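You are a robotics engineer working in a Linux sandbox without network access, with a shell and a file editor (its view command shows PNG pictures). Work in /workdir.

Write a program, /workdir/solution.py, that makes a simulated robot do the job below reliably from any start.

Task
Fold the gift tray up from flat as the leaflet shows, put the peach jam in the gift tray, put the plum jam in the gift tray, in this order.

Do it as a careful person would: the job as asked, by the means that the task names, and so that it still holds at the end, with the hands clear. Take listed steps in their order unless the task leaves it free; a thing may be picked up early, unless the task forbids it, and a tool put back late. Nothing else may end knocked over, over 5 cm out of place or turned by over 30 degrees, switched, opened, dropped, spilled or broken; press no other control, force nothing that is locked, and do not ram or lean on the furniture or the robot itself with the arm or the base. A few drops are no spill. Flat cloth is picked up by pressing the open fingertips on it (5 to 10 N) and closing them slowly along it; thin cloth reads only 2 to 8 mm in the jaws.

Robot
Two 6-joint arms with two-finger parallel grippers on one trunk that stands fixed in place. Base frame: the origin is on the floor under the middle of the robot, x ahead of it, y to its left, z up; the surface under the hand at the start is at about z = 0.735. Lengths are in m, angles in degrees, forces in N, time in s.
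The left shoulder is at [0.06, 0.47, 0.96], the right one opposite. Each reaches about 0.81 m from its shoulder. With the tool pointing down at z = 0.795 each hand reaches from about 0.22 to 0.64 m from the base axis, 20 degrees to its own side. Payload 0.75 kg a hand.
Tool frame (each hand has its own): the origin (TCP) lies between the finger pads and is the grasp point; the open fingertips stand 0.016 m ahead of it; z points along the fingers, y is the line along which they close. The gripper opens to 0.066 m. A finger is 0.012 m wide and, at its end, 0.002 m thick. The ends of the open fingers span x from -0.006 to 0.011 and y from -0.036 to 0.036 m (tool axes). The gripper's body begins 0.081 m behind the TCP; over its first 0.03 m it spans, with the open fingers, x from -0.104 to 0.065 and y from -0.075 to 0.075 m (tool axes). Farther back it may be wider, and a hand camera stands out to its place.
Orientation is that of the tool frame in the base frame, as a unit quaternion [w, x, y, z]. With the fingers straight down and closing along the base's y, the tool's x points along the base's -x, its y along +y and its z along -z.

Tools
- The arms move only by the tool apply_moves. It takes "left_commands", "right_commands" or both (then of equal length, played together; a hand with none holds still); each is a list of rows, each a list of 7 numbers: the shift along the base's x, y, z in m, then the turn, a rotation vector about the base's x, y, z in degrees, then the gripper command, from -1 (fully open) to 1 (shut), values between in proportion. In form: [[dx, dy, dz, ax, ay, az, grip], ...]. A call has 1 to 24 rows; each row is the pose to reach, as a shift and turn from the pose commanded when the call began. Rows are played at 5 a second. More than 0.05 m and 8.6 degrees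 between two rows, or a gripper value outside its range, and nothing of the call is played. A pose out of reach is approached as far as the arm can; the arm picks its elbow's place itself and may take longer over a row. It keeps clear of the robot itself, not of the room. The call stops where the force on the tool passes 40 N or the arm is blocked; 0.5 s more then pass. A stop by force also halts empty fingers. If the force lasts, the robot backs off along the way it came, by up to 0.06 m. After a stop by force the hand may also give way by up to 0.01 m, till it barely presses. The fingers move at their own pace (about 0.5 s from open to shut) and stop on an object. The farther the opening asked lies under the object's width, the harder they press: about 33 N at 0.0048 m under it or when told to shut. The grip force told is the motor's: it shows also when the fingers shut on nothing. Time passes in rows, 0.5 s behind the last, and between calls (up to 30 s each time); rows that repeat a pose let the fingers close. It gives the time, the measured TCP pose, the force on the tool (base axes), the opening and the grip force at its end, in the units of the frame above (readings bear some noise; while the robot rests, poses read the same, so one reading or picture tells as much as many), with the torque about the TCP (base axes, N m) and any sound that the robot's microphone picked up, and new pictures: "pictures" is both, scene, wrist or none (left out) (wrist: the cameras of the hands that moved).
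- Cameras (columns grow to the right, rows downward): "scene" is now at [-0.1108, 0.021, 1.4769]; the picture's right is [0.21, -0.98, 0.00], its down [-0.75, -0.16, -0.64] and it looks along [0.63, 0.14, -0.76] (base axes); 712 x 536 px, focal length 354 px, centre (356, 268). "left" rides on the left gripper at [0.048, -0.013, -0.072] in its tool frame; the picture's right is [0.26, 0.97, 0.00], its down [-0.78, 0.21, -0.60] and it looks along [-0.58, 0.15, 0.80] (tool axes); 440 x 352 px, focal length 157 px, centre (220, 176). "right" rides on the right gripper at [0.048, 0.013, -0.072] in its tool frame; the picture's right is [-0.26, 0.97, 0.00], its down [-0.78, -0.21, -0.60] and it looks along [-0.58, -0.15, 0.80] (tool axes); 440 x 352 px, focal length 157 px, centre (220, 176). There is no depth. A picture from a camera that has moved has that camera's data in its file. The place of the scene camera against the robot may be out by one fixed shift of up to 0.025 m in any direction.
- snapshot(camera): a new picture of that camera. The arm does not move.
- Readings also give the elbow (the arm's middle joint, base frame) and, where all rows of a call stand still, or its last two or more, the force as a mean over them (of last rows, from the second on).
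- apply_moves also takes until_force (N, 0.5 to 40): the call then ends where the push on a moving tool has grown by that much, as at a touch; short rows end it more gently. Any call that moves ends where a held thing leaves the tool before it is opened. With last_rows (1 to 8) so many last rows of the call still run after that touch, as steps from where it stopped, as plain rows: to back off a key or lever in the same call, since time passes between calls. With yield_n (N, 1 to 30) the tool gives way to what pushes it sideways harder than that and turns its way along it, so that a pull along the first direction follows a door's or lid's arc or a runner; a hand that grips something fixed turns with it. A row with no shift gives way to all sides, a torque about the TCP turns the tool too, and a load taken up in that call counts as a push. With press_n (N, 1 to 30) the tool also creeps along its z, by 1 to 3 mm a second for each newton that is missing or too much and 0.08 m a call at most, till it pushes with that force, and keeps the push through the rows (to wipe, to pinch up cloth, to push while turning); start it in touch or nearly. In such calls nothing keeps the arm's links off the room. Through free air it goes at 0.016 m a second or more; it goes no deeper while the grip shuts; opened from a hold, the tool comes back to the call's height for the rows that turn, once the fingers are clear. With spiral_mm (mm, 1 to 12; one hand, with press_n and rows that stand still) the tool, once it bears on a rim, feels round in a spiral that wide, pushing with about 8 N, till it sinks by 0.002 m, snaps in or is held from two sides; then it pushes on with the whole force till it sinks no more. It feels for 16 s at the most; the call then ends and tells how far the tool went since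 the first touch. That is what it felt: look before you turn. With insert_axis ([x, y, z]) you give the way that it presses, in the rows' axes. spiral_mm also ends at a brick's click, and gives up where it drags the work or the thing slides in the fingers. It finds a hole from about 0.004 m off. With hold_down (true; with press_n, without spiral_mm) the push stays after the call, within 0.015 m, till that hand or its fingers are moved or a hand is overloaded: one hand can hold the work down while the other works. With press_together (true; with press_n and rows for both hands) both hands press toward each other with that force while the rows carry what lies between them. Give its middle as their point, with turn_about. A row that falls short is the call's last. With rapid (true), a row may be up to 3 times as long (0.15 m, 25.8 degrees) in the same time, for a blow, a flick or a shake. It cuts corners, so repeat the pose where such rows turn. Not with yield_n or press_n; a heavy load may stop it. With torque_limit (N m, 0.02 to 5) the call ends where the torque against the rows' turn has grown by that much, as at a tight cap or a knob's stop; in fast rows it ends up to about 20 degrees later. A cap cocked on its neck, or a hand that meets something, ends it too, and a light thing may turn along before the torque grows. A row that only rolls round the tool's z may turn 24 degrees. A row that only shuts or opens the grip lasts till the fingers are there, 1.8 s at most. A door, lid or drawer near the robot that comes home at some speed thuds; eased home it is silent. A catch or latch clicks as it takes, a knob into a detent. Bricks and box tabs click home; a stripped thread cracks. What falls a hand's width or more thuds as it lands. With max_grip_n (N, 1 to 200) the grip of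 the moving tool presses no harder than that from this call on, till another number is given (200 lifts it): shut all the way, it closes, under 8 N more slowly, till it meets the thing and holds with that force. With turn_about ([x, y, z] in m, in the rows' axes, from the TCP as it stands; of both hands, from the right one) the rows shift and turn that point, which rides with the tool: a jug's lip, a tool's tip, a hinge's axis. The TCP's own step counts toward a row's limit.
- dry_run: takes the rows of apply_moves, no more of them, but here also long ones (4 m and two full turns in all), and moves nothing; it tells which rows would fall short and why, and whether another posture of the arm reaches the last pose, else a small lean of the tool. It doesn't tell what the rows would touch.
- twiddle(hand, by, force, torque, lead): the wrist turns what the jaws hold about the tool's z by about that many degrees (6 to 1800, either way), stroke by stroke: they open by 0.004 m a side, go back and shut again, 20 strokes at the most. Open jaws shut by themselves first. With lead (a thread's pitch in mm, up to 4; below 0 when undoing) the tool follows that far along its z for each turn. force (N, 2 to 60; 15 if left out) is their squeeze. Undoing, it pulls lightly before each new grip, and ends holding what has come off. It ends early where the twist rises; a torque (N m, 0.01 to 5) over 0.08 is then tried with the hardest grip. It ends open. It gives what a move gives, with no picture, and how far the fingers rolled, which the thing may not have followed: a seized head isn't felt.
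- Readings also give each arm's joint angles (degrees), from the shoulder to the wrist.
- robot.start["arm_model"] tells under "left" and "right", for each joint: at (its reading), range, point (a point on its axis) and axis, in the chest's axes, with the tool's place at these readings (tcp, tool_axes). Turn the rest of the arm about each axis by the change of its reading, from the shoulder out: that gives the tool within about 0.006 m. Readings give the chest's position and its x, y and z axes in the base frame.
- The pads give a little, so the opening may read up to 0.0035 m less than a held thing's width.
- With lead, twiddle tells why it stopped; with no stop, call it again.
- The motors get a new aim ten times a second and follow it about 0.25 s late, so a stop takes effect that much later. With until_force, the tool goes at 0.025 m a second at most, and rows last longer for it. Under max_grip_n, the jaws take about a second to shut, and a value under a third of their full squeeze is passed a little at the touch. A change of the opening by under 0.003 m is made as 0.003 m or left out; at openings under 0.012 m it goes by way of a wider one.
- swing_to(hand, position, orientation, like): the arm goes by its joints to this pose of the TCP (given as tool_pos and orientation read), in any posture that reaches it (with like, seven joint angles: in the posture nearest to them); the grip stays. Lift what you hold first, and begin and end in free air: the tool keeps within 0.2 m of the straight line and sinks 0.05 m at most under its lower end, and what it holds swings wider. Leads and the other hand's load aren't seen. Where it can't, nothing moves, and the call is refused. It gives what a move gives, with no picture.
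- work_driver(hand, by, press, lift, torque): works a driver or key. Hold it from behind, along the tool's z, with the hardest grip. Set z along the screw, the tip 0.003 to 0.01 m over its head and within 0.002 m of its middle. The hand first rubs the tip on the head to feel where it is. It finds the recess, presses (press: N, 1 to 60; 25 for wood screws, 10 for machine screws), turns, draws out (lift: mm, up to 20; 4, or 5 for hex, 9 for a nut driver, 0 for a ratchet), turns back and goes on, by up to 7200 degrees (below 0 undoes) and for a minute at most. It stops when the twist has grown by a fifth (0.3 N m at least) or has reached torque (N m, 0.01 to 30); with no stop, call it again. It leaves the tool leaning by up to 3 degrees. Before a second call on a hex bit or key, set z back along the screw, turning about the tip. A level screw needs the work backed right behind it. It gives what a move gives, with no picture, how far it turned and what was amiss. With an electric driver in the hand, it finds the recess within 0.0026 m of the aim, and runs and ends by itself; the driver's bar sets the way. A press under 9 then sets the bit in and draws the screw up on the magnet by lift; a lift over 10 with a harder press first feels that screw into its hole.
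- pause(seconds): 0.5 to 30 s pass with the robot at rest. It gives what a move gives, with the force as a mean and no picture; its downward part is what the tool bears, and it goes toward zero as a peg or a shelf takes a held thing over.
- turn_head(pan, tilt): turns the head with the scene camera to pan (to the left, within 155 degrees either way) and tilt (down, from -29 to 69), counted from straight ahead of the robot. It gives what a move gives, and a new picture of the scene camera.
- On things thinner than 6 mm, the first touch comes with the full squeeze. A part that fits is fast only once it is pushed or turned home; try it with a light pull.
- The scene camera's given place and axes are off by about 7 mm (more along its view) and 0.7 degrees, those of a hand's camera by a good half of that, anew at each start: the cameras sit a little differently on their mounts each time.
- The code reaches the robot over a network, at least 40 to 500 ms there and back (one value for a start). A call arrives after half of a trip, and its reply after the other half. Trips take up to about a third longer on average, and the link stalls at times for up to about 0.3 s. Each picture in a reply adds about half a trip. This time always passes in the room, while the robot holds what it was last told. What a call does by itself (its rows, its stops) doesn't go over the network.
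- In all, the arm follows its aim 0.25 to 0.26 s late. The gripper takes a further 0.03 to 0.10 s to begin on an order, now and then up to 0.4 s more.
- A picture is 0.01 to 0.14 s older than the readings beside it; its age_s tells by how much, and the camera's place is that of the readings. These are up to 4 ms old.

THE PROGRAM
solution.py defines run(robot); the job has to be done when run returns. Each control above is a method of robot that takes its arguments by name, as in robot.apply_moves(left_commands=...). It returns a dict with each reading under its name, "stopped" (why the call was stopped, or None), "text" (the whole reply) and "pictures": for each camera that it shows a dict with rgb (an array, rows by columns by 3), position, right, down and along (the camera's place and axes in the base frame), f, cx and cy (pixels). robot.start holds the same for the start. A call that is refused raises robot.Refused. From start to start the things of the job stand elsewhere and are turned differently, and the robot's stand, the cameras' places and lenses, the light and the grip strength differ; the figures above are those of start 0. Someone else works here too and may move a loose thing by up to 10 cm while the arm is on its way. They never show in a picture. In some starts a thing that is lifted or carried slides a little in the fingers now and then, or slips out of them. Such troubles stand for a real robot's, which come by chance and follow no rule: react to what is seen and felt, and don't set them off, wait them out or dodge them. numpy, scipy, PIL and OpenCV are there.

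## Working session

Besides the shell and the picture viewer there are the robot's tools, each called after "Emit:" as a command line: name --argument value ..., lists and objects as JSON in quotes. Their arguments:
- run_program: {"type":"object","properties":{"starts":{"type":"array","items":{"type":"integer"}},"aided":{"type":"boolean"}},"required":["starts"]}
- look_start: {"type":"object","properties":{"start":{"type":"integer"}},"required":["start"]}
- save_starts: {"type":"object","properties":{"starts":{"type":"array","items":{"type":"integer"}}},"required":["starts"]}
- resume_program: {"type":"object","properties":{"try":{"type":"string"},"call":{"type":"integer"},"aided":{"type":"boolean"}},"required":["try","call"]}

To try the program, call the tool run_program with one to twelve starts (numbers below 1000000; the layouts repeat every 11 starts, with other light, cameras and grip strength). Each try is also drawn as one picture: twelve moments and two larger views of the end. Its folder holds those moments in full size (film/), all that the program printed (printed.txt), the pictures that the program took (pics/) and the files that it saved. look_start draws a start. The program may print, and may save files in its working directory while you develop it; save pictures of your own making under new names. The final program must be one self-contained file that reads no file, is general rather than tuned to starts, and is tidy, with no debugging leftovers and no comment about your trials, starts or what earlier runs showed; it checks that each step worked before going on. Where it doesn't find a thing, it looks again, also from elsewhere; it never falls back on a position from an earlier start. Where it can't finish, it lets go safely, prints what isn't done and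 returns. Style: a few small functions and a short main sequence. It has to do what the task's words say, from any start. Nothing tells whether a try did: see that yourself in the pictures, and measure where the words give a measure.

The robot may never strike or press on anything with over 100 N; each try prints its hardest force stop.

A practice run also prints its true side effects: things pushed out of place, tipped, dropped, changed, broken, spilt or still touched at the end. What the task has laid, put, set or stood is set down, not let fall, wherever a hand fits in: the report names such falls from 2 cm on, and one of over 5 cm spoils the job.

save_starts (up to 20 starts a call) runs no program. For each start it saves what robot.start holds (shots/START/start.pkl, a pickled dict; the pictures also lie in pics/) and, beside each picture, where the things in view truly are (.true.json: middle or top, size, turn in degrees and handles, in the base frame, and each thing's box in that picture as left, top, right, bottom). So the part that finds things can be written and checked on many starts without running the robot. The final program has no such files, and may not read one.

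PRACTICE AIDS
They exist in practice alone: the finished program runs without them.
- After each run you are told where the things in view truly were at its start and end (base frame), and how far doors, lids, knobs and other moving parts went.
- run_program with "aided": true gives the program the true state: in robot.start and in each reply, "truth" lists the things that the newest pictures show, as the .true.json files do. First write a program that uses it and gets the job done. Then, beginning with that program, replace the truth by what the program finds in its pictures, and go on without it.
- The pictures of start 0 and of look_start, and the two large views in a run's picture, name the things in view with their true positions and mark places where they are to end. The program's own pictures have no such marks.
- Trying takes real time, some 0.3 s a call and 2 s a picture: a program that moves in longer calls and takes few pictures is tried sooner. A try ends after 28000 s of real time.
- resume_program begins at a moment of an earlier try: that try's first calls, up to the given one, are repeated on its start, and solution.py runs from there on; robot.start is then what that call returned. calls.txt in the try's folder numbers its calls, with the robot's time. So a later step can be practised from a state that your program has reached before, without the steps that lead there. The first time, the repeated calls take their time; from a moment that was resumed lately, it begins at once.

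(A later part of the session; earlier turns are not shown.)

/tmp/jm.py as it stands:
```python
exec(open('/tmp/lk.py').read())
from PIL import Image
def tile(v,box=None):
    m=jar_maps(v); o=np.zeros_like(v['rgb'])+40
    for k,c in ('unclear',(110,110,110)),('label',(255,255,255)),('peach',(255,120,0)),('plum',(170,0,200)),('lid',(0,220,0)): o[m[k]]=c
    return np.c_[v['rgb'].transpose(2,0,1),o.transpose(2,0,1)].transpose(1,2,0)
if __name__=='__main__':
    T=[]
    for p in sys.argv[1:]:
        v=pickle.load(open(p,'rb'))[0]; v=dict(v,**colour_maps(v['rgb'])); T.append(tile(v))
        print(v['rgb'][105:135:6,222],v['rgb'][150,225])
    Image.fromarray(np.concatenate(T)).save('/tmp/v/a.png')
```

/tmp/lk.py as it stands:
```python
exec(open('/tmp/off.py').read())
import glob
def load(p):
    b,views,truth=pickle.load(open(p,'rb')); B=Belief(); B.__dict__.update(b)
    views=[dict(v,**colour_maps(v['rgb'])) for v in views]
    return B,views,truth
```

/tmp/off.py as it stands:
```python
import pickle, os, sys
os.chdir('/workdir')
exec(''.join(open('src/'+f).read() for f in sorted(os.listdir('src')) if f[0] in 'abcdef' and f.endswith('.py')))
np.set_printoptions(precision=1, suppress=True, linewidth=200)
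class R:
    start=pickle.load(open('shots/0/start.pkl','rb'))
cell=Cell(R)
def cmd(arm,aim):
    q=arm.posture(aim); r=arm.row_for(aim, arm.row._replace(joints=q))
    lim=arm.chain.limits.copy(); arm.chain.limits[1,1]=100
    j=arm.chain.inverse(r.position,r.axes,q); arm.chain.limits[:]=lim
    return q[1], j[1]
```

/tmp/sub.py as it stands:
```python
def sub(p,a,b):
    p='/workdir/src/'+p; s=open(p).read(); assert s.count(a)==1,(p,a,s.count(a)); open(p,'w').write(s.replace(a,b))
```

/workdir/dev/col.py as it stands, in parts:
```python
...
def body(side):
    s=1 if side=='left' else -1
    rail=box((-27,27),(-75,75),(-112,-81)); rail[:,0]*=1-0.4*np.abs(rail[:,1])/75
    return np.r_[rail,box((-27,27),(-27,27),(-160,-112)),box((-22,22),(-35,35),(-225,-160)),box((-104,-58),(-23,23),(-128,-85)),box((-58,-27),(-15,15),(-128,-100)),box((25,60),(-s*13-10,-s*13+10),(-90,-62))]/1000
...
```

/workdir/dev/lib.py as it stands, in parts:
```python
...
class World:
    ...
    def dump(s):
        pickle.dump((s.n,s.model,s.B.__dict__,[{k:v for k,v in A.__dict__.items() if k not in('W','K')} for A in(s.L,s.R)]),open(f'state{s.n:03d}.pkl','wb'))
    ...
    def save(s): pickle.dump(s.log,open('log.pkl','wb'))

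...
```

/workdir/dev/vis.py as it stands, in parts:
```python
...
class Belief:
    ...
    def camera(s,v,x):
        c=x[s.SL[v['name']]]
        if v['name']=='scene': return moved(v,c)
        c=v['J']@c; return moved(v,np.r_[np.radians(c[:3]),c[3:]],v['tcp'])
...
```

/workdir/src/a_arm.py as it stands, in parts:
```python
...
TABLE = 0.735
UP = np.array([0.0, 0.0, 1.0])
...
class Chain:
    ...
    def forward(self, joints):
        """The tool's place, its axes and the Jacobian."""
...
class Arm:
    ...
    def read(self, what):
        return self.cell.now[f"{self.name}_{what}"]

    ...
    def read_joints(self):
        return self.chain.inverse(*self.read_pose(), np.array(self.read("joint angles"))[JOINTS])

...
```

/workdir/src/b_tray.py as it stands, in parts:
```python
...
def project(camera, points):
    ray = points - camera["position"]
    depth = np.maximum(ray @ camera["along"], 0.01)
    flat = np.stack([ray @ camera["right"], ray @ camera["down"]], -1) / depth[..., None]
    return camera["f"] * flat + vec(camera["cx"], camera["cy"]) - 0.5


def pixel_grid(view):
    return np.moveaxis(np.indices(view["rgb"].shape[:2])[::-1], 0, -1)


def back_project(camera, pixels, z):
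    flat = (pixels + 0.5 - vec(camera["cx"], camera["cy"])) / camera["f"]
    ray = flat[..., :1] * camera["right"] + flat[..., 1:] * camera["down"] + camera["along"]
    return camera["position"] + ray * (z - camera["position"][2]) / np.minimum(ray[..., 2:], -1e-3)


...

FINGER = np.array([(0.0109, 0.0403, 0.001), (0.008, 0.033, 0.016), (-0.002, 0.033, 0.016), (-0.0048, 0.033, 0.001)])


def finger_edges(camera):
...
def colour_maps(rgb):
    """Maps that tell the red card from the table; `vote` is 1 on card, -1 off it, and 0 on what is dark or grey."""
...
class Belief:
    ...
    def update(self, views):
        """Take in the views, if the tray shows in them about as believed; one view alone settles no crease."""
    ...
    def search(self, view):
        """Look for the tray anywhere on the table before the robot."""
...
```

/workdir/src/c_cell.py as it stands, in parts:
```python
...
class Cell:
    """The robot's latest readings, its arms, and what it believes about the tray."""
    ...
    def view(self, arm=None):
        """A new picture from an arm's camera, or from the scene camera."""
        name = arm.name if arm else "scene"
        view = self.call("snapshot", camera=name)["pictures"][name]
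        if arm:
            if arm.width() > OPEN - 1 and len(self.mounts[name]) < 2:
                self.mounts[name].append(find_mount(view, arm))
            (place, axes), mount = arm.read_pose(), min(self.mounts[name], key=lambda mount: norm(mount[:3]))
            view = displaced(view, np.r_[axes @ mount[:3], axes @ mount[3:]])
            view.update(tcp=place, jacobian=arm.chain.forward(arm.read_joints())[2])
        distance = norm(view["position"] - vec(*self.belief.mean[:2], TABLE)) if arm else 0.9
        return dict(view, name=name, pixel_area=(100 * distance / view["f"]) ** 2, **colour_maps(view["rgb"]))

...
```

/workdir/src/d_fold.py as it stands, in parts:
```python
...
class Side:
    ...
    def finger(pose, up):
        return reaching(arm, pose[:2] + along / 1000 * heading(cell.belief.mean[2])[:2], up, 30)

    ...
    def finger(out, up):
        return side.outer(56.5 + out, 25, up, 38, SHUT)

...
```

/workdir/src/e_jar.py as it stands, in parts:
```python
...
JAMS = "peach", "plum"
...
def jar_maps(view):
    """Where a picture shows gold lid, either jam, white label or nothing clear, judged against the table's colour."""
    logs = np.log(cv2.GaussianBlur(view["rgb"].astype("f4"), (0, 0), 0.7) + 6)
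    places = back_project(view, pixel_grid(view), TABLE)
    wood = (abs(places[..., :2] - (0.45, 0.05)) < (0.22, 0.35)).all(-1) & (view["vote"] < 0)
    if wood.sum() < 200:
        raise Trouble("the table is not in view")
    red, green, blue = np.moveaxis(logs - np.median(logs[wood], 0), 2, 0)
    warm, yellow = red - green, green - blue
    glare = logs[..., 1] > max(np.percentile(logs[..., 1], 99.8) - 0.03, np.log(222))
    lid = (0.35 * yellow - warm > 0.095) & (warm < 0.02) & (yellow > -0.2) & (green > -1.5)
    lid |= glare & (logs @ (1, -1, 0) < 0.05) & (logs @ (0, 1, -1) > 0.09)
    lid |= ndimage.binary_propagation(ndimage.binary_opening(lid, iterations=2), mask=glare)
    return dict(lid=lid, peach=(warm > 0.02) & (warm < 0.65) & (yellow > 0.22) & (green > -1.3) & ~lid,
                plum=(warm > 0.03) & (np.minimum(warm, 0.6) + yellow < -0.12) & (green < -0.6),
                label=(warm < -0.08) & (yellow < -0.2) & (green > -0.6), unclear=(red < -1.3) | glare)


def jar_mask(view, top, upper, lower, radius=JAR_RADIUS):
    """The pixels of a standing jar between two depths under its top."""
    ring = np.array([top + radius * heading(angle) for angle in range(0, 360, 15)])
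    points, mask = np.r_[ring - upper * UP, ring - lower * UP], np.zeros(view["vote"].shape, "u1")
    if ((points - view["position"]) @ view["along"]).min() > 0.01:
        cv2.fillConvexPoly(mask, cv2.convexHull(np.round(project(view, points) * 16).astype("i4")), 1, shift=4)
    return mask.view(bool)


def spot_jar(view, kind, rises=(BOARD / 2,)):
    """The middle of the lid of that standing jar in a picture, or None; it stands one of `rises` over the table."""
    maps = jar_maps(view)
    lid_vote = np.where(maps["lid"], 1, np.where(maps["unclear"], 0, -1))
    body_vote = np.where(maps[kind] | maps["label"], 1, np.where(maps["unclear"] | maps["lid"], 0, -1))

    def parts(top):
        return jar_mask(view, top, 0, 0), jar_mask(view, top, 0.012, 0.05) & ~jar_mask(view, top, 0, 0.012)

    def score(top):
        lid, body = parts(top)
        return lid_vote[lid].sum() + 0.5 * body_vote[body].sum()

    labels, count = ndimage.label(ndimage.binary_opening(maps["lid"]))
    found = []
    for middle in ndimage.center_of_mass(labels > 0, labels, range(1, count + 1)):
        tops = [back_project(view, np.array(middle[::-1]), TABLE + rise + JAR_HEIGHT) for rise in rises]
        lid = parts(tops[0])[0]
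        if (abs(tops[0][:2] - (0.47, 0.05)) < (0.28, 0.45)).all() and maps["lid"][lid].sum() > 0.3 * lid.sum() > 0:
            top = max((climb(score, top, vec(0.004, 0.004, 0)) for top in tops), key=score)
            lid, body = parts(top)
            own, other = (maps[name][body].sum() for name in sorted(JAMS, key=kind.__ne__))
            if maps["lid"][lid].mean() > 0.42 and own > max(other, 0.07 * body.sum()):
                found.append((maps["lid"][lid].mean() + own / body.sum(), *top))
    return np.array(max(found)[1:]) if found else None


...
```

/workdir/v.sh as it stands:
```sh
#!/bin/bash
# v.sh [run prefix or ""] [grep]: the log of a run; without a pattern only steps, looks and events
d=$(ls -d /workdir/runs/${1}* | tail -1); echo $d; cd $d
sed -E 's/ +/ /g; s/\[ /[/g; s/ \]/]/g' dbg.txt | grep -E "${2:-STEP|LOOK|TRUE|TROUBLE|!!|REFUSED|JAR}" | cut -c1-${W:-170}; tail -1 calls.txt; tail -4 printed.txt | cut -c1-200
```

Emit:
save_starts --starts '[360,361,362,363,364,365,366,367,368,369,370,371,372,373,374,375,376,377,378,379]'

```text
shots/360: start.pkl, pics/000_scene.true.json, pics/000_right.true.json, pics/000_left.true.json
shots/361: start.pkl, pics/000_scene.true.json, pics/000_right.true.json, pics/000_left.true.json
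shots/362: start.pkl, pics/000_scene.true.json, pics/000_right.true.json, pics/000_left.true.json
shots/363: start.pkl, pics/000_scene.true.json, pics/000_right.true.json, pics/000_left.true.json
shots/364: start.pkl, pics/000_scene.true.json, pics/000_right.true.json, pics/000_left.true.json
shots/365: start.pkl, pics/000_scene.true.json, pics/000_right.true.json, pics/000_left.true.json
shots/366: start.pkl, pics/000_scene.true.json, pics/000_right.true.json, pics/000_left.true.json
shots/367: start.pkl, pics/000_scene.true.json, pics/000_right.true.json, pics/000_left.true.json
shots/368: start.pkl, pics/000_scene.true.json, pics/000_right.true.json, pics/000_left.true.json
shots/369: start.pkl, pics/000_scene.true.json, pics/000_right.true.json, pics/000_left.true.json
shots/370: start.pkl, pics/000_scene.true.json, pics/000_right.true.json, pics/000_left.true.json
shots/371: start.pkl, pics/000_scene.true.json, pics/000_right.true.json, pics/000_left.true.json
shots/372: start.pkl, pics/000_scene.true.json, pics/000_right.true.json, pics/000_left.true.json
shots/373: start.pkl, pics/000_scene.true.json, pics/000_right.true.json, pics/000_left.true.json
shots/374: start.pkl, pics/000_scene.true.json, pics/000_right.true.json, pics/000_left.true.json
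shots/375: start.pkl, pics/000_scene.true.json, pics/000_right.true.json, pics/000_left.true.json
shots/376: start.pkl, pics/000_scene.true.json, pics/000_right.true.json, pics/000_left.true.json
shots/377: start.pkl, pics/000_scene.true.json, pics/000_right.true.json, pics/000_left.true.json
shots/378: start.pkl, pics/000_scene.true.json, pics/000_right.true.json, pics/000_left.true.json
shots/379: start.pkl, pics/000_scene.true.json, pics/000_right.true.json, pics/000_left.true.json
```

Emit:
save_starts --starts '[380,381,382,383,384,385,386,387,388,389,390,391,392,393,394,395,396,397,398,399]'

```text
shots/380: start.pkl, pics/000_scene.true.json, pics/000_right.true.json, pics/000_left.true.json
shots/381: start.pkl, pics/000_scene.true.json, pics/000_right.true.json, pics/000_left.true.json
shots/382: start.pkl, pics/000_scene.true.json, pics/000_right.true.json, pics/000_left.true.json
shots/383: start.pkl, pics/000_scene.true.json, pics/000_right.true.json, pics/000_left.true.json
shots/384: start.pkl, pics/000_scene.true.json, pics/000_right.true.json, pics/000_left.true.json
shots/385: start.pkl, pics/000_scene.true.json, pics/000_right.true.json, pics/000_left.true.json
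shots/386: start.pkl, pics/000_scene.true.json, pics/000_right.true.json, pics/000_left.true.json
shots/387: start.pkl, pics/000_scene.true.json, pics/000_right.true.json, pics/000_left.true.json
shots/388: start.pkl, pics/000_scene.true.json, pics/000_right.true.json, pics/000_left.true.json
shots/389: start.pkl, pics/000_scene.true.json, pics/000_right.true.json, pics/000_left.true.json
shots/390: start.pkl, pics/000_scene.true.json, pics/000_right.true.json, pics/000_left.true.json
shots/391: start.pkl, pics/000_scene.true.json, pics/000_right.true.json, pics/000_left.true.json
shots/392: start.pkl, pics/000_scene.true.json, pics/000_right.true.json, pics/000_left.true.json
shots/393: start.pkl, pics/000_scene.true.json, pics/000_right.true.json, pics/000_left.true.json
shots/394: start.pkl, pics/000_scene.true.json, pics/000_right.true.json, pics/000_left.true.json
shots/395: start.pkl, pics/000_scene.true.json, pics/000_right.true.json, pics/000_left.true.json
shots/396: start.pkl, pics/000_scene.true.json, pics/000_right.true.json, pics/000_left.true.json
shots/397: start.pkl, pics/000_scene.true.json, pics/000_right.true.json, pics/000_left.true.json
shots/398: start.pkl, pics/000_scene.true.json, pics/000_right.true.json, pics/000_left.true.json
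shots/399: start.pkl, pics/000_scene.true.json, pics/000_right.true.json, pics/000_left.true.json
```

```bash
cd /workdir; (time python3 /tmp/t9.py) 2>&1 | tail -24 & cat > /tmp/m4.py <<'E'
exec(open('/tmp/lk.py').read())
A=[]
for s in sorted(int(x) for x in os.listdir('shots')):
    class R: start=pickle.load(open(f'shots/{s}/start.pkl','rb'))
    c=Cell(R)
    for k,m in c.mounts.items():
        A.append(m[0]*np.r_[[1000]*3,1,1,1])
        if norm(m[0][:3])>0.0125: print(s,k,A[-1])
print(np.std(A,0))
E
python3 /tmp/m4.py; wait
```

```text
230 right [ 2.9  9.4 -8.7 -0.1  0.   0. ]
340 right [-5.9  0.9 12.2 -0.1 -0.   0.1]
[3.4 2.7 4.3 0.2 0.  0.3]
232 | tray True [ -2. -21.] -1 agr 0.99 0.99 | peach [16.3  0.7] | plum [11.1  4.1]
239 | tray True [20. -2.] 1 agr 0.97 0.99 | peach [11.8  9.2] | plum [3.9 8.2]
333 | tray True [ 7. 11.] -0 agr 0.99 0.99 | peach None | plum [8.6 3. ]
350 | tray True [-12.   6.] -0 agr 0.98 1.00 | peach [5.  5.6] | plum None
370 | tray True [ 14. -15.] -1 agr 0.97 0.98 | peach [14.8  5.5] | plum [7.9 5.4]
391 | tray True [-10. -13.] -0 agr 0.98 0.98 | peach [14.5  5.8] | plum [10.6  5.9]

real	1m12.020s
user	1m8.901s
sys	0m2.552s
```

```bash
cd /workdir; cat > /tmp/j2.py <<'E'
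__name__='x'; exec(open('/tmp/jm.py').read())
import json
def scene(s):
    st=pickle.load(open(f'shots/{s}/start.pkl','rb')); p=st['pictures']['scene']
    tr=json.load(open(glob.glob(f'shots/{s}/pics/*_scene.true.json')[0]))
    return dict(p,name='scene',**colour_maps(p['rgb'])),{t['name']:t for t in (tr if isinstance(tr,list) else tr['things'])}
def crop(v,pt,r=36,z=4):
    u=project(v,np.array(pt)).astype(int); t=tile(v); w=v['rgb'].shape[1]
    c=lambda o: cv2.resize(t[u[1]-r:u[1]+r,o+u[0]-r:o+u[0]+r],None,fx=z,fy=z,interpolation=cv2.INTER_NEAREST)
    return np.r_[c(0),c(w)]
if sys.argv[0].endswith('j2.py'):
    T=[]
    for s in sys.argv[1:]:
        v,tr=scene(s); T.append(crop(v,np.mean([tr[k+' jam']['centre'] for k in JAMS],0),44,4))
    Image.fromarray(np.concatenate(T,1)).save('/tmp/v/a.png')
E
python3 /tmp/j2.py 333 350
```

```text
(no output)
```

View /tmp/v/a.png

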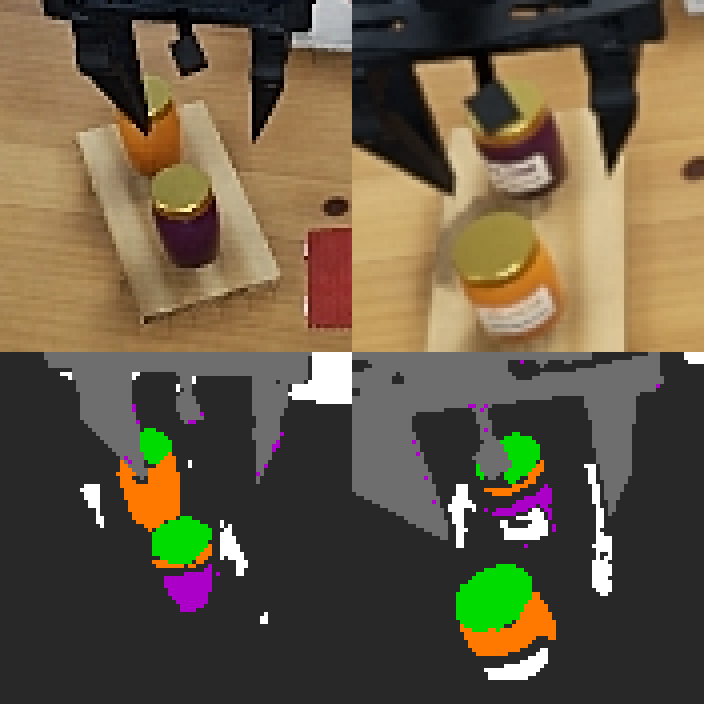

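```bash
cd /workdir; cat > /tmp/j3.py <<'E'
import sys; sys.argv[0]='x'; exec(open('/tmp/j2.py').read())
np.set_printoptions(precision=2, suppress=True, linewidth=200)
out=[]
for s in sorted(int(x) for x in os.listdir('shots')):
    v,tr=scene(s); m=jar_maps(v)
    for k in JAMS:
        if k+' jam' not in tr: continue
        t=spot_jar(v,k)
        if t is None: print(s,k,'none'); continue
        lid=jar_mask(v,t,0,0); body=jar_mask(v,t,0.012,0.05)&~jar_mask(v,t,0,0.012); o=[x for x in JAMS if x!=k][0]
        dark=(v['rgb'].max(2)<45)
        out.append((s,k,m['lid'][lid].mean(),m[k][body].mean(),m[o][body].mean(),dark[lid].mean(),np.median(v['rgb'][body],0),np.median(v['rgb'][lid],0)))
pickle.dump(out,open('/tmp/j3.pkl','wb'))
f=lambda r:'%d %s lid %.2f own %.2f other %.2f dark %.2f %s %s'%r
print('lid'); [print(f(r)) for r in sorted(out,key=lambda r:r[2]+r[5])[:5]]
print('own'); [print(f(r)) for r in sorted(out,key=lambda r:r[3]-max(r[4],0.07))[:10]]
P=[r for r in out if r[1]=='peach']
print('bright body',[(r[0],int(r[6][1])) for r in sorted(P,key=lambda r:-r[6][1])[:14]])
print('dark body',[(r[0],int(r[6][0])) for r in sorted(P,key=lambda r:r[6][0])[:8]])
print('bright lid',[(r[0],r[1][:2],int(r[7][1])) for r in sorted(out,key=lambda r:-r[7][1])[:10]])
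print('dark lid',[(r[0],r[1][:2],int(r[7][1])) for r in sorted(out,key=lambda r:r[7][1])[:8]])
E
time python3 /tmp/j3.py
```

```text
11 peach none
333 peach none
350 plum none
lid
310 peach lid 0.43 own 0.58 other 0.00 dark 0.00 [216.5 138.5  52. ] [135. 104.  39.]
11 plum lid 0.45 own 0.34 other 0.00 dark 0.00 [90. 37. 51.] [152. 122.  55.]
310 plum lid 0.59 own 0.18 other 0.00 dark 0.00 [147.  116.   94.5] [133. 105.  40.]
239 peach lid 0.60 own 0.75 other 0.00 dark 0.00 [197. 142.  50.] [132. 116.  51.]
382 peach lid 0.61 own 0.82 other 0.00 dark 0.00 [203. 118.  32.] [116.  93.  35.]
own
372 peach lid 0.84 own 0.10 other 0.00 dark 0.00 [255. 223. 128.] [188. 160.  76.]
230 plum lid 0.65 own 0.11 other 0.00 dark 0.00 [157. 142. 124.] [126. 108.  50.]
2 plum lid 0.63 own 0.12 other 0.00 dark 0.00 [168. 147. 125.] [144. 118.  55.]
200 plum lid 0.81 own 0.14 other 0.00 dark 0.00 [126. 112. 102.] [140. 119.  60.]
340 plum lid 0.54 own 0.14 other 0.01 dark 0.38 [164. 141. 118.] [111.  89.  31.]
16 plum lid 0.67 own 0.14 other 0.00 dark 0.00 [135. 112.  94.] [156. 132.  65.]
219 plum lid 0.73 own 0.15 other 0.00 dark 0.00 [140. 114.  81.] [129. 103.  42.]
310 plum lid 0.59 own 0.18 other 0.00 dark 0.00 [147.  116.   94.5] [133. 105.  40.]
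362 plum lid 0.76 own 0.19 other 0.00 dark 0.00 [147. 126. 104.] [112.  89.  36.]
318 plum lid 0.78 own 0.19 other 0.00 dark 0.00 [117. 100.  72.] [126. 107.  45.]
bright body [(372, 223), (346, 189), (353, 188), (319, 181), (335, 170), (229, 165), (390, 165), (305, 162), (368, 161), (236, 160), (325, 159), (225, 148), (381, 147), (220, 146)]
dark body [(373, 126), (314, 143), (200, 144), (213, 147), (207, 152), (227, 154), (322, 154), (303, 158)]
bright lid [(325, 'pe', 236), (325, 'pl', 230), (346, 'pl', 230), (396, 'pe', 219), (220, 'pe', 218), (396, 'pl', 211), (346, 'pe', 210), (388, 'pl', 208), (232, 'pe', 203), (221, 'pe', 202)]
dark lid [(314, 'pe', 62), (388, 'pe', 67), (207, 'pe', 71), (323, 'pe', 76), (371, 'pe', 82), (207, 'pl', 83), (315, 'pe', 88), (328, 'pe', 88)]
real	0m46.651s
user	0m44.246s
sys	0m2.510s
```

```bash
cd /workdir; cat > /tmp/j4.py <<'E'
import sys; A=sys.argv[1:]; sys.argv[0]='x'; exec(open('/tmp/j2.py').read())
T=[]
for s in A:
    v,tr=scene(s); T.append(crop(v,np.mean([tr[k+' jam']['centre'] for k in JAMS if k+' jam' in tr],0),42,2))
T=[np.concatenate(T[i:i+8],1) for i in range(0,len(T),8)]
Image.fromarray(np.concatenate(T)).save('/tmp/v/a.png')
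E
python3 /tmp/j4.py 372 310 11 230 2 200 239 382 325 346 353 319 314 388 373 207
```

```text
(no output)
```

View /tmp/v/a.png

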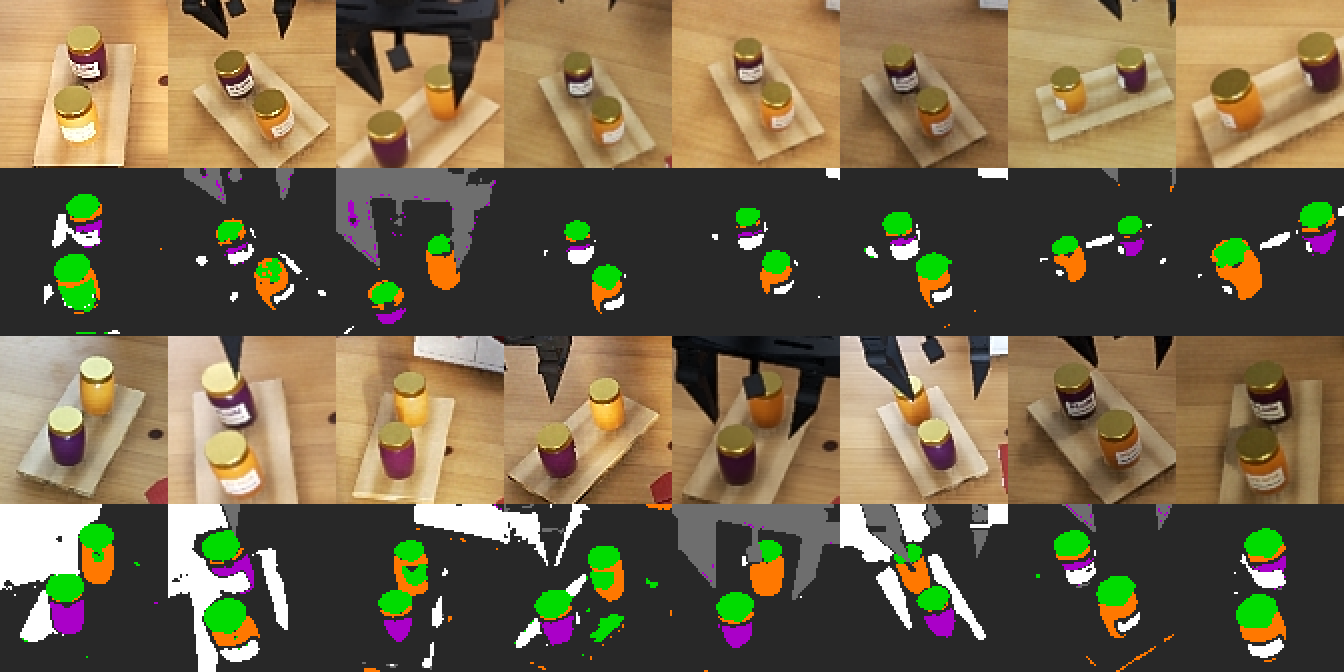

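```bash
cd /workdir; cat > /tmp/j5.py <<'E'
import sys; sys.argv[0]='x'; exec(open('/tmp/j2.py').read())
def feats(view):
    logs = np.log(cv2.GaussianBlur(view["rgb"].astype("f4"), (0, 0), 0.7) + 6)
    places = back_project(view, pixel_grid(view), TABLE)
    wood = (abs(places[..., :2] - (0.45, 0.05)) < (0.22, 0.35)).all(-1) & (view["vote"] < 0)
    r,g,b=np.moveaxis(logs - np.median(logs[wood], 0), 2, 0)
    return np.stack([r-g,g-b,g,np.exp(logs[...,0])-6],-1),wood
S={'lid':[],'peach':[],'wood':[],'plum':[]}; rng=np.random.default_rng(0)
def add(k,x,n): 
    if len(x): S[k].append(x[rng.integers(len(x),size=n)])
def views():
    for s in sorted(int(x) for x in os.listdir('shots')): yield scene(s)[0],(0.006,)
    for f in sorted(glob.glob('runs/0[89]*/jar*.pkl')+glob.glob('runs/105*/jar*.pkl')):
        v,kind,rise,T=pickle.load(open(f,'rb'))
        if v['name']=='left' and kind=='peach': yield dict(v,**colour_maps(v['rgb'])),(0,0.006,0.012)
for v,rises in views():
    F,wood=feats(v); m=jar_maps(v); any_=np.zeros_like(wood)
    for k in JAMS:
        t=spot_jar(v,k,rises)
        if t is None: continue
        ok=v['rgb'].max(2)>50
        add('lid',F[jar_mask(v,t,0,0,0.018)&ok],30)
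        add(k,F[jar_mask(v,t,0.02,0.05,0.019)&~jar_mask(v,t,0,0.018)&ok&~m['label']],40)
        any_|=jar_mask(v,t,-0.01,0.08,0.035)
    near=ndimage.binary_dilation(any_,iterations=25)&~any_&wood
    add('wood',F[near],400)
S={k:np.concatenate(v) for k,v in S.items()}; pickle.dump(S,open('/tmp/j5.pkl','wb'))
E
time python3 /tmp/j5.py; cat > /tmp/j6.py <<'E'
import pickle,numpy as np,cv2
from PIL import Image
S=pickle.load(open('/tmp/j5.pkl','rb')); T=[]
for name,sel in ('R<235, g<0',lambda x:(x[:,3]<235)&(x[:,2]<0)),('R<235, g>0',lambda x:(x[:,3]<235)&(x[:,2]>=0)),('R>235',lambda x:x[:,3]>=235):
    im=np.full((500,440,3),255,'u1'); P=lambda w,y:(int(180+w*400),int(340-y*260))
    for w in np.arange(-.4,.7,.1): cv2.line(im,P(w,-.6),P(w,1.3),(0,0,0) if abs(w)<.01 else (220,220,220))
    for y in np.arange(-.6,1.3,.2): cv2.line(im,P(-.5,y),P(.7,y),(0,0,0) if abs(y)<.01 else (220,220,220))
    for k,c in ('wood',(120,120,120)),('plum',(170,0,200)),('peach',(255,100,0)),('lid',(0,170,0)):
        for w,y in S[k][sel(S[k])][:,:2]:
            u,v=P(w,y)
            if 0<=u<440 and 0<=v<500: im[v,u]=c
    cv2.putText(im,name,(5,15),0,.5,(0,0,0)); cv2.line(im,P(.02,.329),P(.02,1.3),(0,0,255)); cv2.line(im,P(.02,.329),P(-.165,-.2),(0,0,255)); cv2.line(im,P(.02,.22),P(.65,.22),(0,0,255)); T.append(im)
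Image.fromarray(np.concatenate(T,1)).save('/tmp/v/a.png')
E
python3 /tmp/j6.py
```

```text
real	1m3.181s
user	1m0.558s
sys	0m2.532s
```

View /tmp/v/a.png

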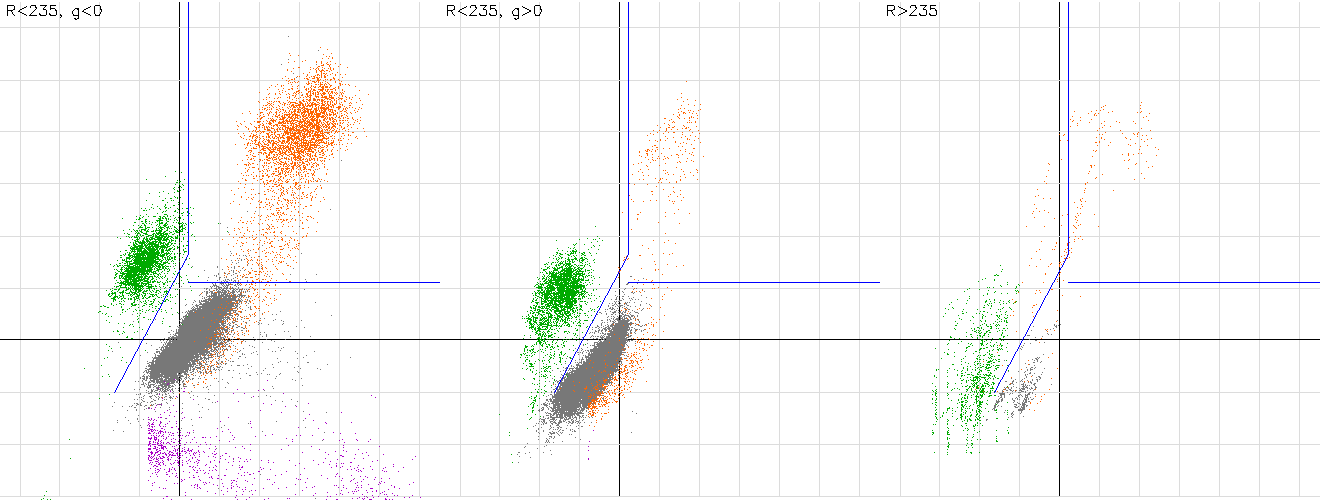

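```bash
cd /workdir; cat > /tmp/e3.py <<'E'
exec(open('/tmp/sub.py').read())
sub('e_jar.py','''    lid = (0.35 * yellow - warm > 0.095) & (warm < 0.02) & (yellow > -0.2) & (green > -1.5)
''','''    bleached = np.interp(logs[..., 0], np.log([175, 250]), (0, 1))
    orange = (warm > 0.08 - 0.19 * bleached) & (warm < 0.65) & (yellow > 0.23 - 0.18 * bleached) & (green > -1.3)
    lid = (0.35 * yellow - warm > 0.09) & (warm < 0.08) & (yellow > -0.2) & (green > -1.5)
''')
sub('e_jar.py','''    return dict(lid=lid, peach=(warm > 0.02) & (warm < 0.65) & (yellow > 0.22) & (green > -1.3) & ~lid,
                plum=(warm > 0.03) & (np.minimum(warm, 0.6) + yellow < -0.12) & (green < -0.6),
''','''    return dict(lid=lid & ~orange, peach=orange,
                plum=(warm > 0.03) & (np.minimum(warm, 0.6) + yellow < -0.12) & (green < -0.6),
''')
E
python3 /tmp/e3.py; python3 /tmp/j4.py 372 310 11 230 2 200 239 382 325 346 353 319 314 388 373 207; cp /tmp/v/a.png /tmp/v/b.png;  python3 /tmp/jm.py runs/108_start941233/jar254_peach.pkl >/dev/null; python3 -c "
from PIL import Image
a=Image.open('/tmp/v/a.png').crop((0,30,880,230)); b=Image.open('/tmp/v/b.png'); M=Image.new('RGB',(b.size[0],b.size[1]+200)); M.paste(b,(0,0)); M.paste(a,(0,b.size[1])); M.save('/tmp/v/a.png')"; python3 /tmp/j3.py | head -20
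```

```text
333 peach none
350 plum none
lid
11 plum lid 0.52 own 0.34 other 0.00 dark 0.00 [89.5 37.  52. ] [152. 121.  54.]
239 peach lid 0.63 own 0.74 other 0.00 dark 0.00 [196. 142.  49.] [132. 116.  51.]
391 peach lid 0.64 own 0.93 other 0.00 dark 0.00 [226.  141.5  47. ] [203. 177. 100.]
239 plum lid 0.65 own 0.55 other 0.00 dark 0.00 [78.  34.  56.5] [153. 138.  68.]
320 peach lid 0.65 own 0.96 other 0.00 dark 0.00 [196. 112.  30.] [182. 172.  96.]
own
230 plum lid 0.67 own 0.08 other 0.00 dark 0.00 [157. 144. 134.] [126. 108.  50.]
2 plum lid 0.67 own 0.12 other 0.00 dark 0.00 [169. 151. 125.] [144.5 118.   55. ]
340 plum lid 0.54 own 0.13 other 0.01 dark 0.35 [163. 138. 116.] [112.   90.5  34.5]
16 plum lid 0.67 own 0.14 other 0.00 dark 0.00 [135. 112.  94.] [156. 132.  65.]
310 plum lid 0.70 own 0.15 other 0.00 dark 0.00 [170. 140. 117.] [133. 104.  40.]
200 plum lid 0.87 own 0.16 other 0.00 dark 0.00 [124. 108.  97.] [139.5 119.5  60. ]
219 plum lid 0.79 own 0.16 other 0.00 dark 0.00 [119.5  94.5  76. ] [129. 103.  42.]
351 plum lid 0.86 own 0.18 other 0.00 dark 0.00 [120.   97.5  77. ] [129. 113.  54.]
318 plum lid 0.79 own 0.19 other 0.00 dark 0.00 [129.  101.5  73. ] [126. 107.  45.]
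362 plum lid 0.80 own 0.19 other 0.00 dark 0.00 [146. 123. 102.] [112.  89.  36.]
bright body [(372, 223), (346, 192), (353, 192), (319, 182), (335, 170), (229, 168), (390, 163), (305, 161), (325, 159), (368, 159), (236, 156), (394, 150), (225, 148), (389, 146)]
```

View /tmp/v/a.png

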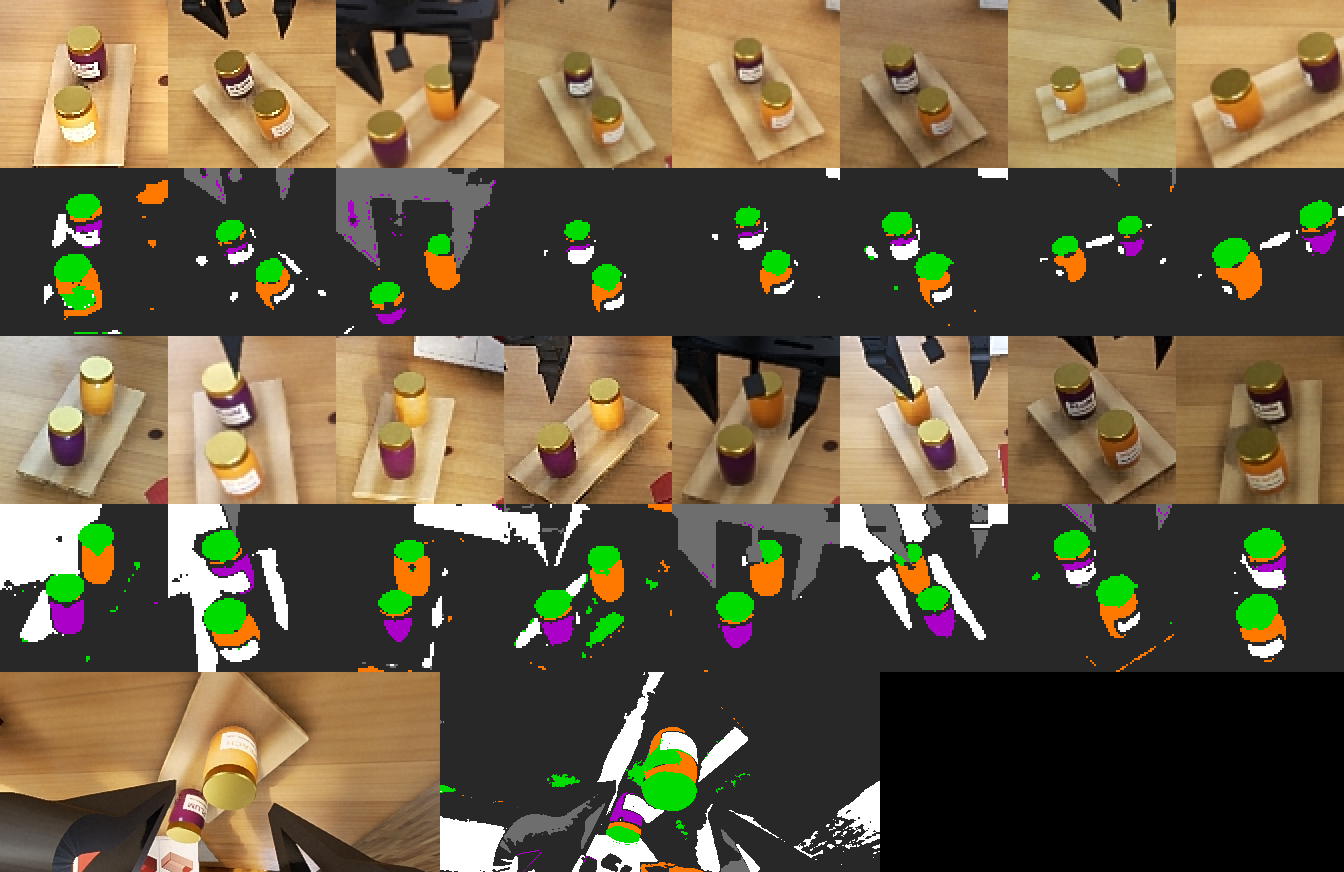

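```bash
cd /workdir; cat > /tmp/e4.py <<'E'
exec(open('/tmp/sub.py').read())
sub('e_jar.py','''    labels, count = ndimage.label(ndimage.binary_opening(maps["lid"]))
''','''    inward = ndimage.gaussian_filter(ndimage.distance_transform_edt(ndimage.binary_closing(maps["lid"])), 1)
    labels, count = ndimage.label((inward > 1.5) & (inward == ndimage.maximum_filter(inward, 9)))
''')
sub('e_jar.py','''            if maps["lid"][lid].mean() > 0.42 and own > max(other, 0.07 * body.sum()):
                found.append((maps["lid"][lid].mean() + own / body.sum(), *top))
''','''            if maps["lid"][lid].mean() > 0.42 and own > max(other, 0.03 * body.sum(), (body_vote[body] < 0).sum() / 8):
                found.append((lid_vote[lid].mean() + 0.5 * body_vote[body].mean(), *top))
''')
E
python3 /tmp/e4.py
cat > /tmp/j7.py <<'E'
import sys; sys.argv[0]='x'; exec(open('/tmp/j2.py').read())
import re,time
from multiprocessing import Pool
lay={0:(.559,.241,.461,.292),1:(.624,.245,.515,.237),2:(.396,.23,.475,.308),3:(.546,.294,.451,.239),4:(.385,.29,.47,.22),5:(.42,.238,.529,.253),6:(.601,.229,.492,.242),7:(.447,.326,.532,.256),8:(.389,.352,.451,.261),9:(.42,.232,.529,.239),10:(.392,.224,.469,.303)}
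def job(a):
    if a[0]=='shot':
        _,s,cam,k=a; p=pickle.load(open(f'shots/{s}/start.pkl','rb'))['pictures'][cam]; v=dict(p,name=cam,**colour_maps(p['rgb'])); rises=(0.006,)
        true=np.r_[lay[s%11][:2] if k=='peach' else lay[s%11][2:],0.8175]
    else:
        v,k,rise,T=pickle.load(open(a[1],'rb')); s=int(re.search(r'start(\d+)',a[1])[1]); cam=v['name']; rises=(0,0.006,0.012) if rise else (0.006,)
        if rise: true=np.r_[lay[s%11][:2] if k=='peach' else lay[s%11][2:],0.8175]
        elif k+' jam' in T and cam=='scene': true=np.add(T[k+' jam']['centre'],(0,0,0.0355))
        else: return a,cam,None,0
        v=dict(v,**colour_maps(v['rgb']))
    t0=time.process_time()
    try: t=spot_jar(v,k,rises)
    except Trouble: t=None
    return a,cam,(np.full(3,np.nan) if t is None else 1000*(t-true)),time.process_time()-t0
J=[('shot',s,c,k) for s in sorted(int(x) for x in os.listdir('shots')) for c in ('scene','left') for k in JAMS]
F=sorted(glob.glob('runs/0[89]*/jar*.pkl')+glob.glob('runs/1*/jar*.pkl')); J+=[('run',f) for f in F if not('108_start941233' in f and int(f.split('/jar')[1][:3])>262)]
with Pool(2) as pool: Rr=[r for r in pool.map(job,J,chunksize=8) if r[2] is not None]
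for src,cam,lim in ('shot','scene',30),('shot','left',45),('run','scene',22),('run','left',16):
    X=[r for r in Rr if r[0][0]==src and r[1]==cam]; e=np.array([r[2] for r in X]); miss=np.isnan(e[:,0]); bad=~miss&(norm(e[:,:2],axis=1)>lim)
    print(src,cam,len(X),'missed',miss.sum(),'wrong',bad.sum(),'mean',e[~miss&~bad].mean(0),'sd',e[~miss&~bad].std(0),'t max %.1f'%max(r[3] for r in X))
    for r,m,b in list(z for z in zip(X,miss,bad) if z[2] or (z[1] and (src,cam)!=('shot','left')))[:8]: print('   ',r[0][1:],r[2])
E
time python3 /tmp/j7.py
```

```text
Traceback (most recent call last):
  File "/tmp/j7.py", line 21, in <module>
    with Pool(2) as pool: Rr=[r for r in pool.map(job,J,chunksize=8) if r[2] is not None]
                                         ~~~~~~~~^^^^^^^^^^^^^^^^^^^
_pickle.PicklingError: Can't pickle <function job at 0x7f68be9d1580>: attribute lookup job on x failed

real	0m0.624s
user	0m0.758s
sys	0m0.065s
```

```bash
cd /workdir; sed -i "s/^import re,time/__name__='__main__'; import re,time/" /tmp/j7.py; time python3 /tmp/j7.py 2>&1 | tail -40
```

```text
shot scene 320 missed 2 wrong 30 mean [ 1.8  2.9 -5.5] sd [12.  13.2  0. ] t max 0.3
    (8, 'scene', 'peach') [41.5  7.7 -5.5]
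    (8, 'scene', 'plum') [41.9  4.9 -5.5]
    (10, 'scene', 'peach') [-18.1 -29.1  -5.5]
    (10, 'scene', 'plum') [-22.9 -30.2  -5.5]
    (11, 'scene', 'peach') [-47.3  -8.4  -5.5]
    (11, 'scene', 'plum') [-46.7 -11.   -5.5]
    (12, 'scene', 'plum') [ 4.3 30.6 -5.5]
    (16, 'scene', 'peach') [-5.7 30.  -5.5]
shot left 320 missed 69 wrong 1 mean [ 5.2  3.  -5.5] sd [10.3  9.4  0. ] t max 0.3
    (346, 'left', 'plum') [48.1  0.4 -5.5]
run scene 370 missed 1 wrong 0 mean [ 3.4  1.6 -1.1] sd [4.5 4.5 4.5] t max 0.4
    ('runs/081_start11/jar349_plum.pkl',) [nan nan nan]
run left 114 missed 0 wrong 3 mean [ 6.  -1.8 -3.8] sd [3.6 4.1 3.2] t max 0.6
    ('runs/081_start11/jar337_plum.pkl',) [ 12.9 -10.6  -5.5]
    ('runs/104_start1203/jar279_peach.pkl',) [  -9.1 -123.5  -11.5]
    ('runs/105_start7758/jar294_plum.pkl',) [ -28.5 -118.2  -11.5]
real	1m4.599s
user	1m58.524s
sys	0m7.064s
```

```bash
cd /workdir; sed -i "s/('shot','scene',30),('shot','left',45)/('shot','scene',55),('shot','left',55)/" /tmp/j7.py; W=120 ./v.sh 081_start11 "JAR|TROUBLE" | tail -12; cat > /tmp/j8.py <<'E'
import sys; A=sys.argv[1:]; sys.argv[0]='x'; exec(open('/tmp/j2.py').read())
T=[]
for f in A:
    v,k,rise,tr=pickle.load(open(f,'rb')); v=dict(v,**colour_maps(v['rgb'])); T.append(crop(v,tr[k+' jam']['centre'],42,3))
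Image.fromarray(np.concatenate(T,1)).save('/tmp/v/a.png')
E
python3 /tmp/j8.py runs/081_start11/jar349_plum.pkl
```

```text
 JAR #330 peach scene [335 -74 812] true [0.333, -0.069, 0.773] tilt 0
 JAR #330 plum scene None true [0.461, 0.292, 0.782] tilt 0
 JAR #332 peach left None true [0.333, -0.069, 0.773] tilt 0
 JAR #332 plum left [468 283 812] true [0.461, 0.292, 0.782] tilt 0
 JAR #337 plum left [474 282 811] true [0.461, 0.292, 0.782] tilt 0
 JAR #349 peach scene [335 -75 812] true [0.333, -0.069, 0.773] tilt 0
 JAR #349 plum scene [333 0 812] true [0.334, 0.004, 0.773] tilt 0
350 760.7 s snapshot
Beginning anew: stopped in row 14 (left hand): the force on the tool passed its limit at 40 N (the readings are from after the stop); the commanded pose is now the measured one
Beginning anew: stopped in row 3 (left hand): the force on the tool passed its limit at 40 N (the readings are from after the stop); the commanded pose is now the measured one
Beginning anew: stopped in row 5 (left hand): the force on the tool passed its limit at 40 N (the readings are from after the stop); the commanded pose is now the measured one
All done.
```

View /tmp/v/a.png

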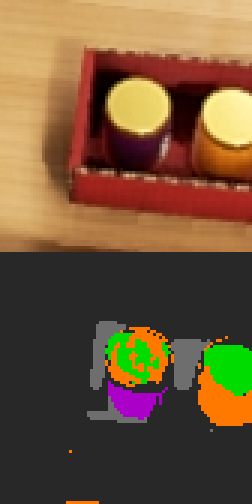

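```bash
cd /workdir; cat > /tmp/e5.py <<'E'
exec(open('/tmp/sub.py').read())
sub('e_jar.py','(warm < 0.08) & (yellow > -0.2)','(warm < 0.08 - 0.07 * bleached) & (yellow > -0.2)')
sub('e_jar.py','dict(lid=lid & ~orange, peach=orange,\n                plum=','dict(lid=lid, peach=orange, plum=')
sub('e_jar.py','np.where(maps["lid"], 1, np.where','np.where(maps["lid"], 1 - 0.6 * maps["peach"], np.where')
E
python3 /tmp/e5.py; time python3 /tmp/j7.py 2>&1 | tail -40; python3 /tmp/j3.py | head -13; sed -n 10,30p src/e_jar.py | awk 'length>120'
```

```text
shot scene 320 missed 2 wrong 2 mean [ 2.2  2.8 -5.5] sd [14.5 14.   0. ] t max 0.4
    (333, 'scene', 'peach') [nan nan nan]
    (350, 'scene', 'plum') [nan nan nan]
    (387, 'scene', 'peach') [42.5 38.7 -5.5]
    (387, 'scene', 'plum') [46.5 43.  -5.5]
shot left 320 missed 70 wrong 0 mean [ 5.4  2.9 -5.5] sd [10.6  9.4  0. ] t max 0.3
run scene 370 missed 0 wrong 0 mean [ 3.4  1.6 -1.1] sd [4.5 4.5 4.5] t max 0.4
run left 114 missed 0 wrong 2 mean [ 6.  -1.8 -3.8] sd [3.6 4.1 3.1] t max 0.7
    ('runs/104_start1203/jar279_peach.pkl',) [  -9.1 -123.5  -11.5]
    ('runs/105_start7758/jar294_plum.pkl',) [ -28.5 -118.2  -11.5]
333 peach none
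350 plum none
lid
11 plum lid 0.51 own 0.35 other 0.00 dark 0.00 [89. 37. 52.] [152. 121.  54.]
239 peach lid 0.63 own 0.80 other 0.00 dark 0.00 [197. 143.  49.] [132. 116.  51.]
11 peach lid 0.46 own 0.73 other 0.01 dark 0.19 [218. 136.  39.] [168. 142.  71.]
320 peach lid 0.65 own 0.98 other 0.00 dark 0.00 [196. 112.  30.] [182. 172.  96.]
239 plum lid 0.65 own 0.55 other 0.00 dark 0.00 [78. 34. 54.] [152. 138.  68.]
own
2 plum lid 0.66 own 0.11 other 0.00 dark 0.00 [168.5 145.5 125. ] [144. 118.  55.]
230 plum lid 0.67 own 0.12 other 0.00 dark 0.00 [157. 143. 128.] [126. 109.  51.]
16 plum lid 0.68 own 0.14 other 0.00 dark 0.00 [136. 112.  93.] [156. 132.  65.]
340 plum lid 0.55 own 0.14 other 0.01 dark 0.33 [163. 138. 117.] [112.  91.  36.]
real	1m19.765s
user	2m16.229s
sys	0m8.875s
```

```bash
cd /workdir; cp -r src /tmp/src_before_mask; cat > /tmp/e6.py <<'E'
exec(open('/tmp/sub.py').read())
sub('b_tray.py','''FINGER = np.array([(0.0109, 0.0403, 0.001), (0.008, 0.033, 0.016), (-0.002, 0.033, 0.016), (-0.0048, 0.033, 0.001)])

''','''def hull_mask(camera, points):
    """The pixels that a convex body covers."""
    mask = np.zeros(camera["rgb"].shape[:2], "u1")
    if ((points - camera["position"]) @ camera["along"]).min() > 0.01:
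        cv2.fillConvexPoly(mask, cv2.convexHull(np.round(project(camera, points) * 16).astype("i4")), 1, shift=4)
    return mask.view(bool)


# In the tool frame: the outline of an open fingertip, and the corners of a shut finger.
FINGER = np.array([(0.0109, 0.0403, 0.001), (0.008, 0.033, 0.016), (-0.002, 0.033, 0.016), (-0.0048, 0.033, 0.001)])
FINGER_BODY = np.array([(0.003 + x * half_width, y, z) for x in (-1, 1) for half_width, thickness, z in
                        ((0.0055, 0.001, 0.0165), (0.017, 0.032, -0.045)) for y in (-0.0005, thickness)])


def finger_mask(view, arm):
    (place, axes), corners = arm.read_pose(), FINGER_BODY + (0, arm.width() / 2000, 0)
    return hull_mask(view, place + corners @ axes.T) | hull_mask(view, place + corners * (1, -1, 1) @ axes.T)

''')
sub('e_jar.py','''    points, mask = np.r_[ring - upper * UP, ring - lower * UP], np.zeros(view["vote"].shape, "u1")
    if ((points - view["position"]) @ view["along"]).min() > 0.01:
        cv2.fillConvexPoly(mask, cv2.convexHull(np.round(project(view, points) * 16).astype("i4")), 1, shift=4)
    return mask.view(bool)
''','''    return hull_mask(view, np.r_[ring - upper * UP, ring - lower * UP])
''')
sub('c_cell.py','''            view.update(tcp=place, jacobian=arm.chain.forward(arm.read_joints())[2])
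''','''            view.update(tcp=place, jacobian=arm.chain.forward(arm.read_joints())[2],
                        rgb=view["rgb"] * ~finger_mask(view, arm)[..., None])
''')
E
python3 /tmp/e6.py
cat > /tmp/fm.py <<'E'
exec(open('/tmp/lk.py').read())
class FakeArm:
    def __init__(s,v,j):
        p=R.start['pictures'][v['name']]; ax=getattr(cell,v['name']).read_pose()[1]
        C=lambda c:np.array([c['right'],c['down'],c['along']]).T
        s.pose=v['tcp'],C(v)@np.linalg.inv(C(p))@ax; s.j=j
    def read_pose(s): return s.pose
    def width(s): return s.j
def masks(p,views):
    d,b,arms,T=pickle.load(open(p[:-11]+'state%03d.pkl'%(int(p[-7:-4])-1),'rb'))
    for v in views:
        if v['name']=='scene': yield v,np.zeros(v['rgb'].shape[:2],bool); continue
        j=arms[v['name']=='right']['row'][0][2]
        yield v,finger_mask(v,FakeArm(v,48 if j==0 and d['jars'] else j))
if sys.argv[0].endswith('fm.py'):
    from PIL import Image
    T=[]
    for p in sys.argv[1:]:
        B,views,tr=load(p)
        for v,m in masks(p,views):
            if v['name']!='scene':
                o=(255*(v['rgb']/255)**.6).astype('u1'); o[m&~ndimage.binary_erosion(m)]=(0,255,255); T.append(o)
    Image.fromarray(np.concatenate([np.concatenate(T[i:i+3],1) for i in (0,3)])).save('/tmp/v/a.png')
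E
L=($(ls runs/105_start41207/look*.pkl)); python3 /tmp/fm.py ${L[1]} ${L[3]} ${L[16]} ${L[17]}
```

```text
(no output)
```

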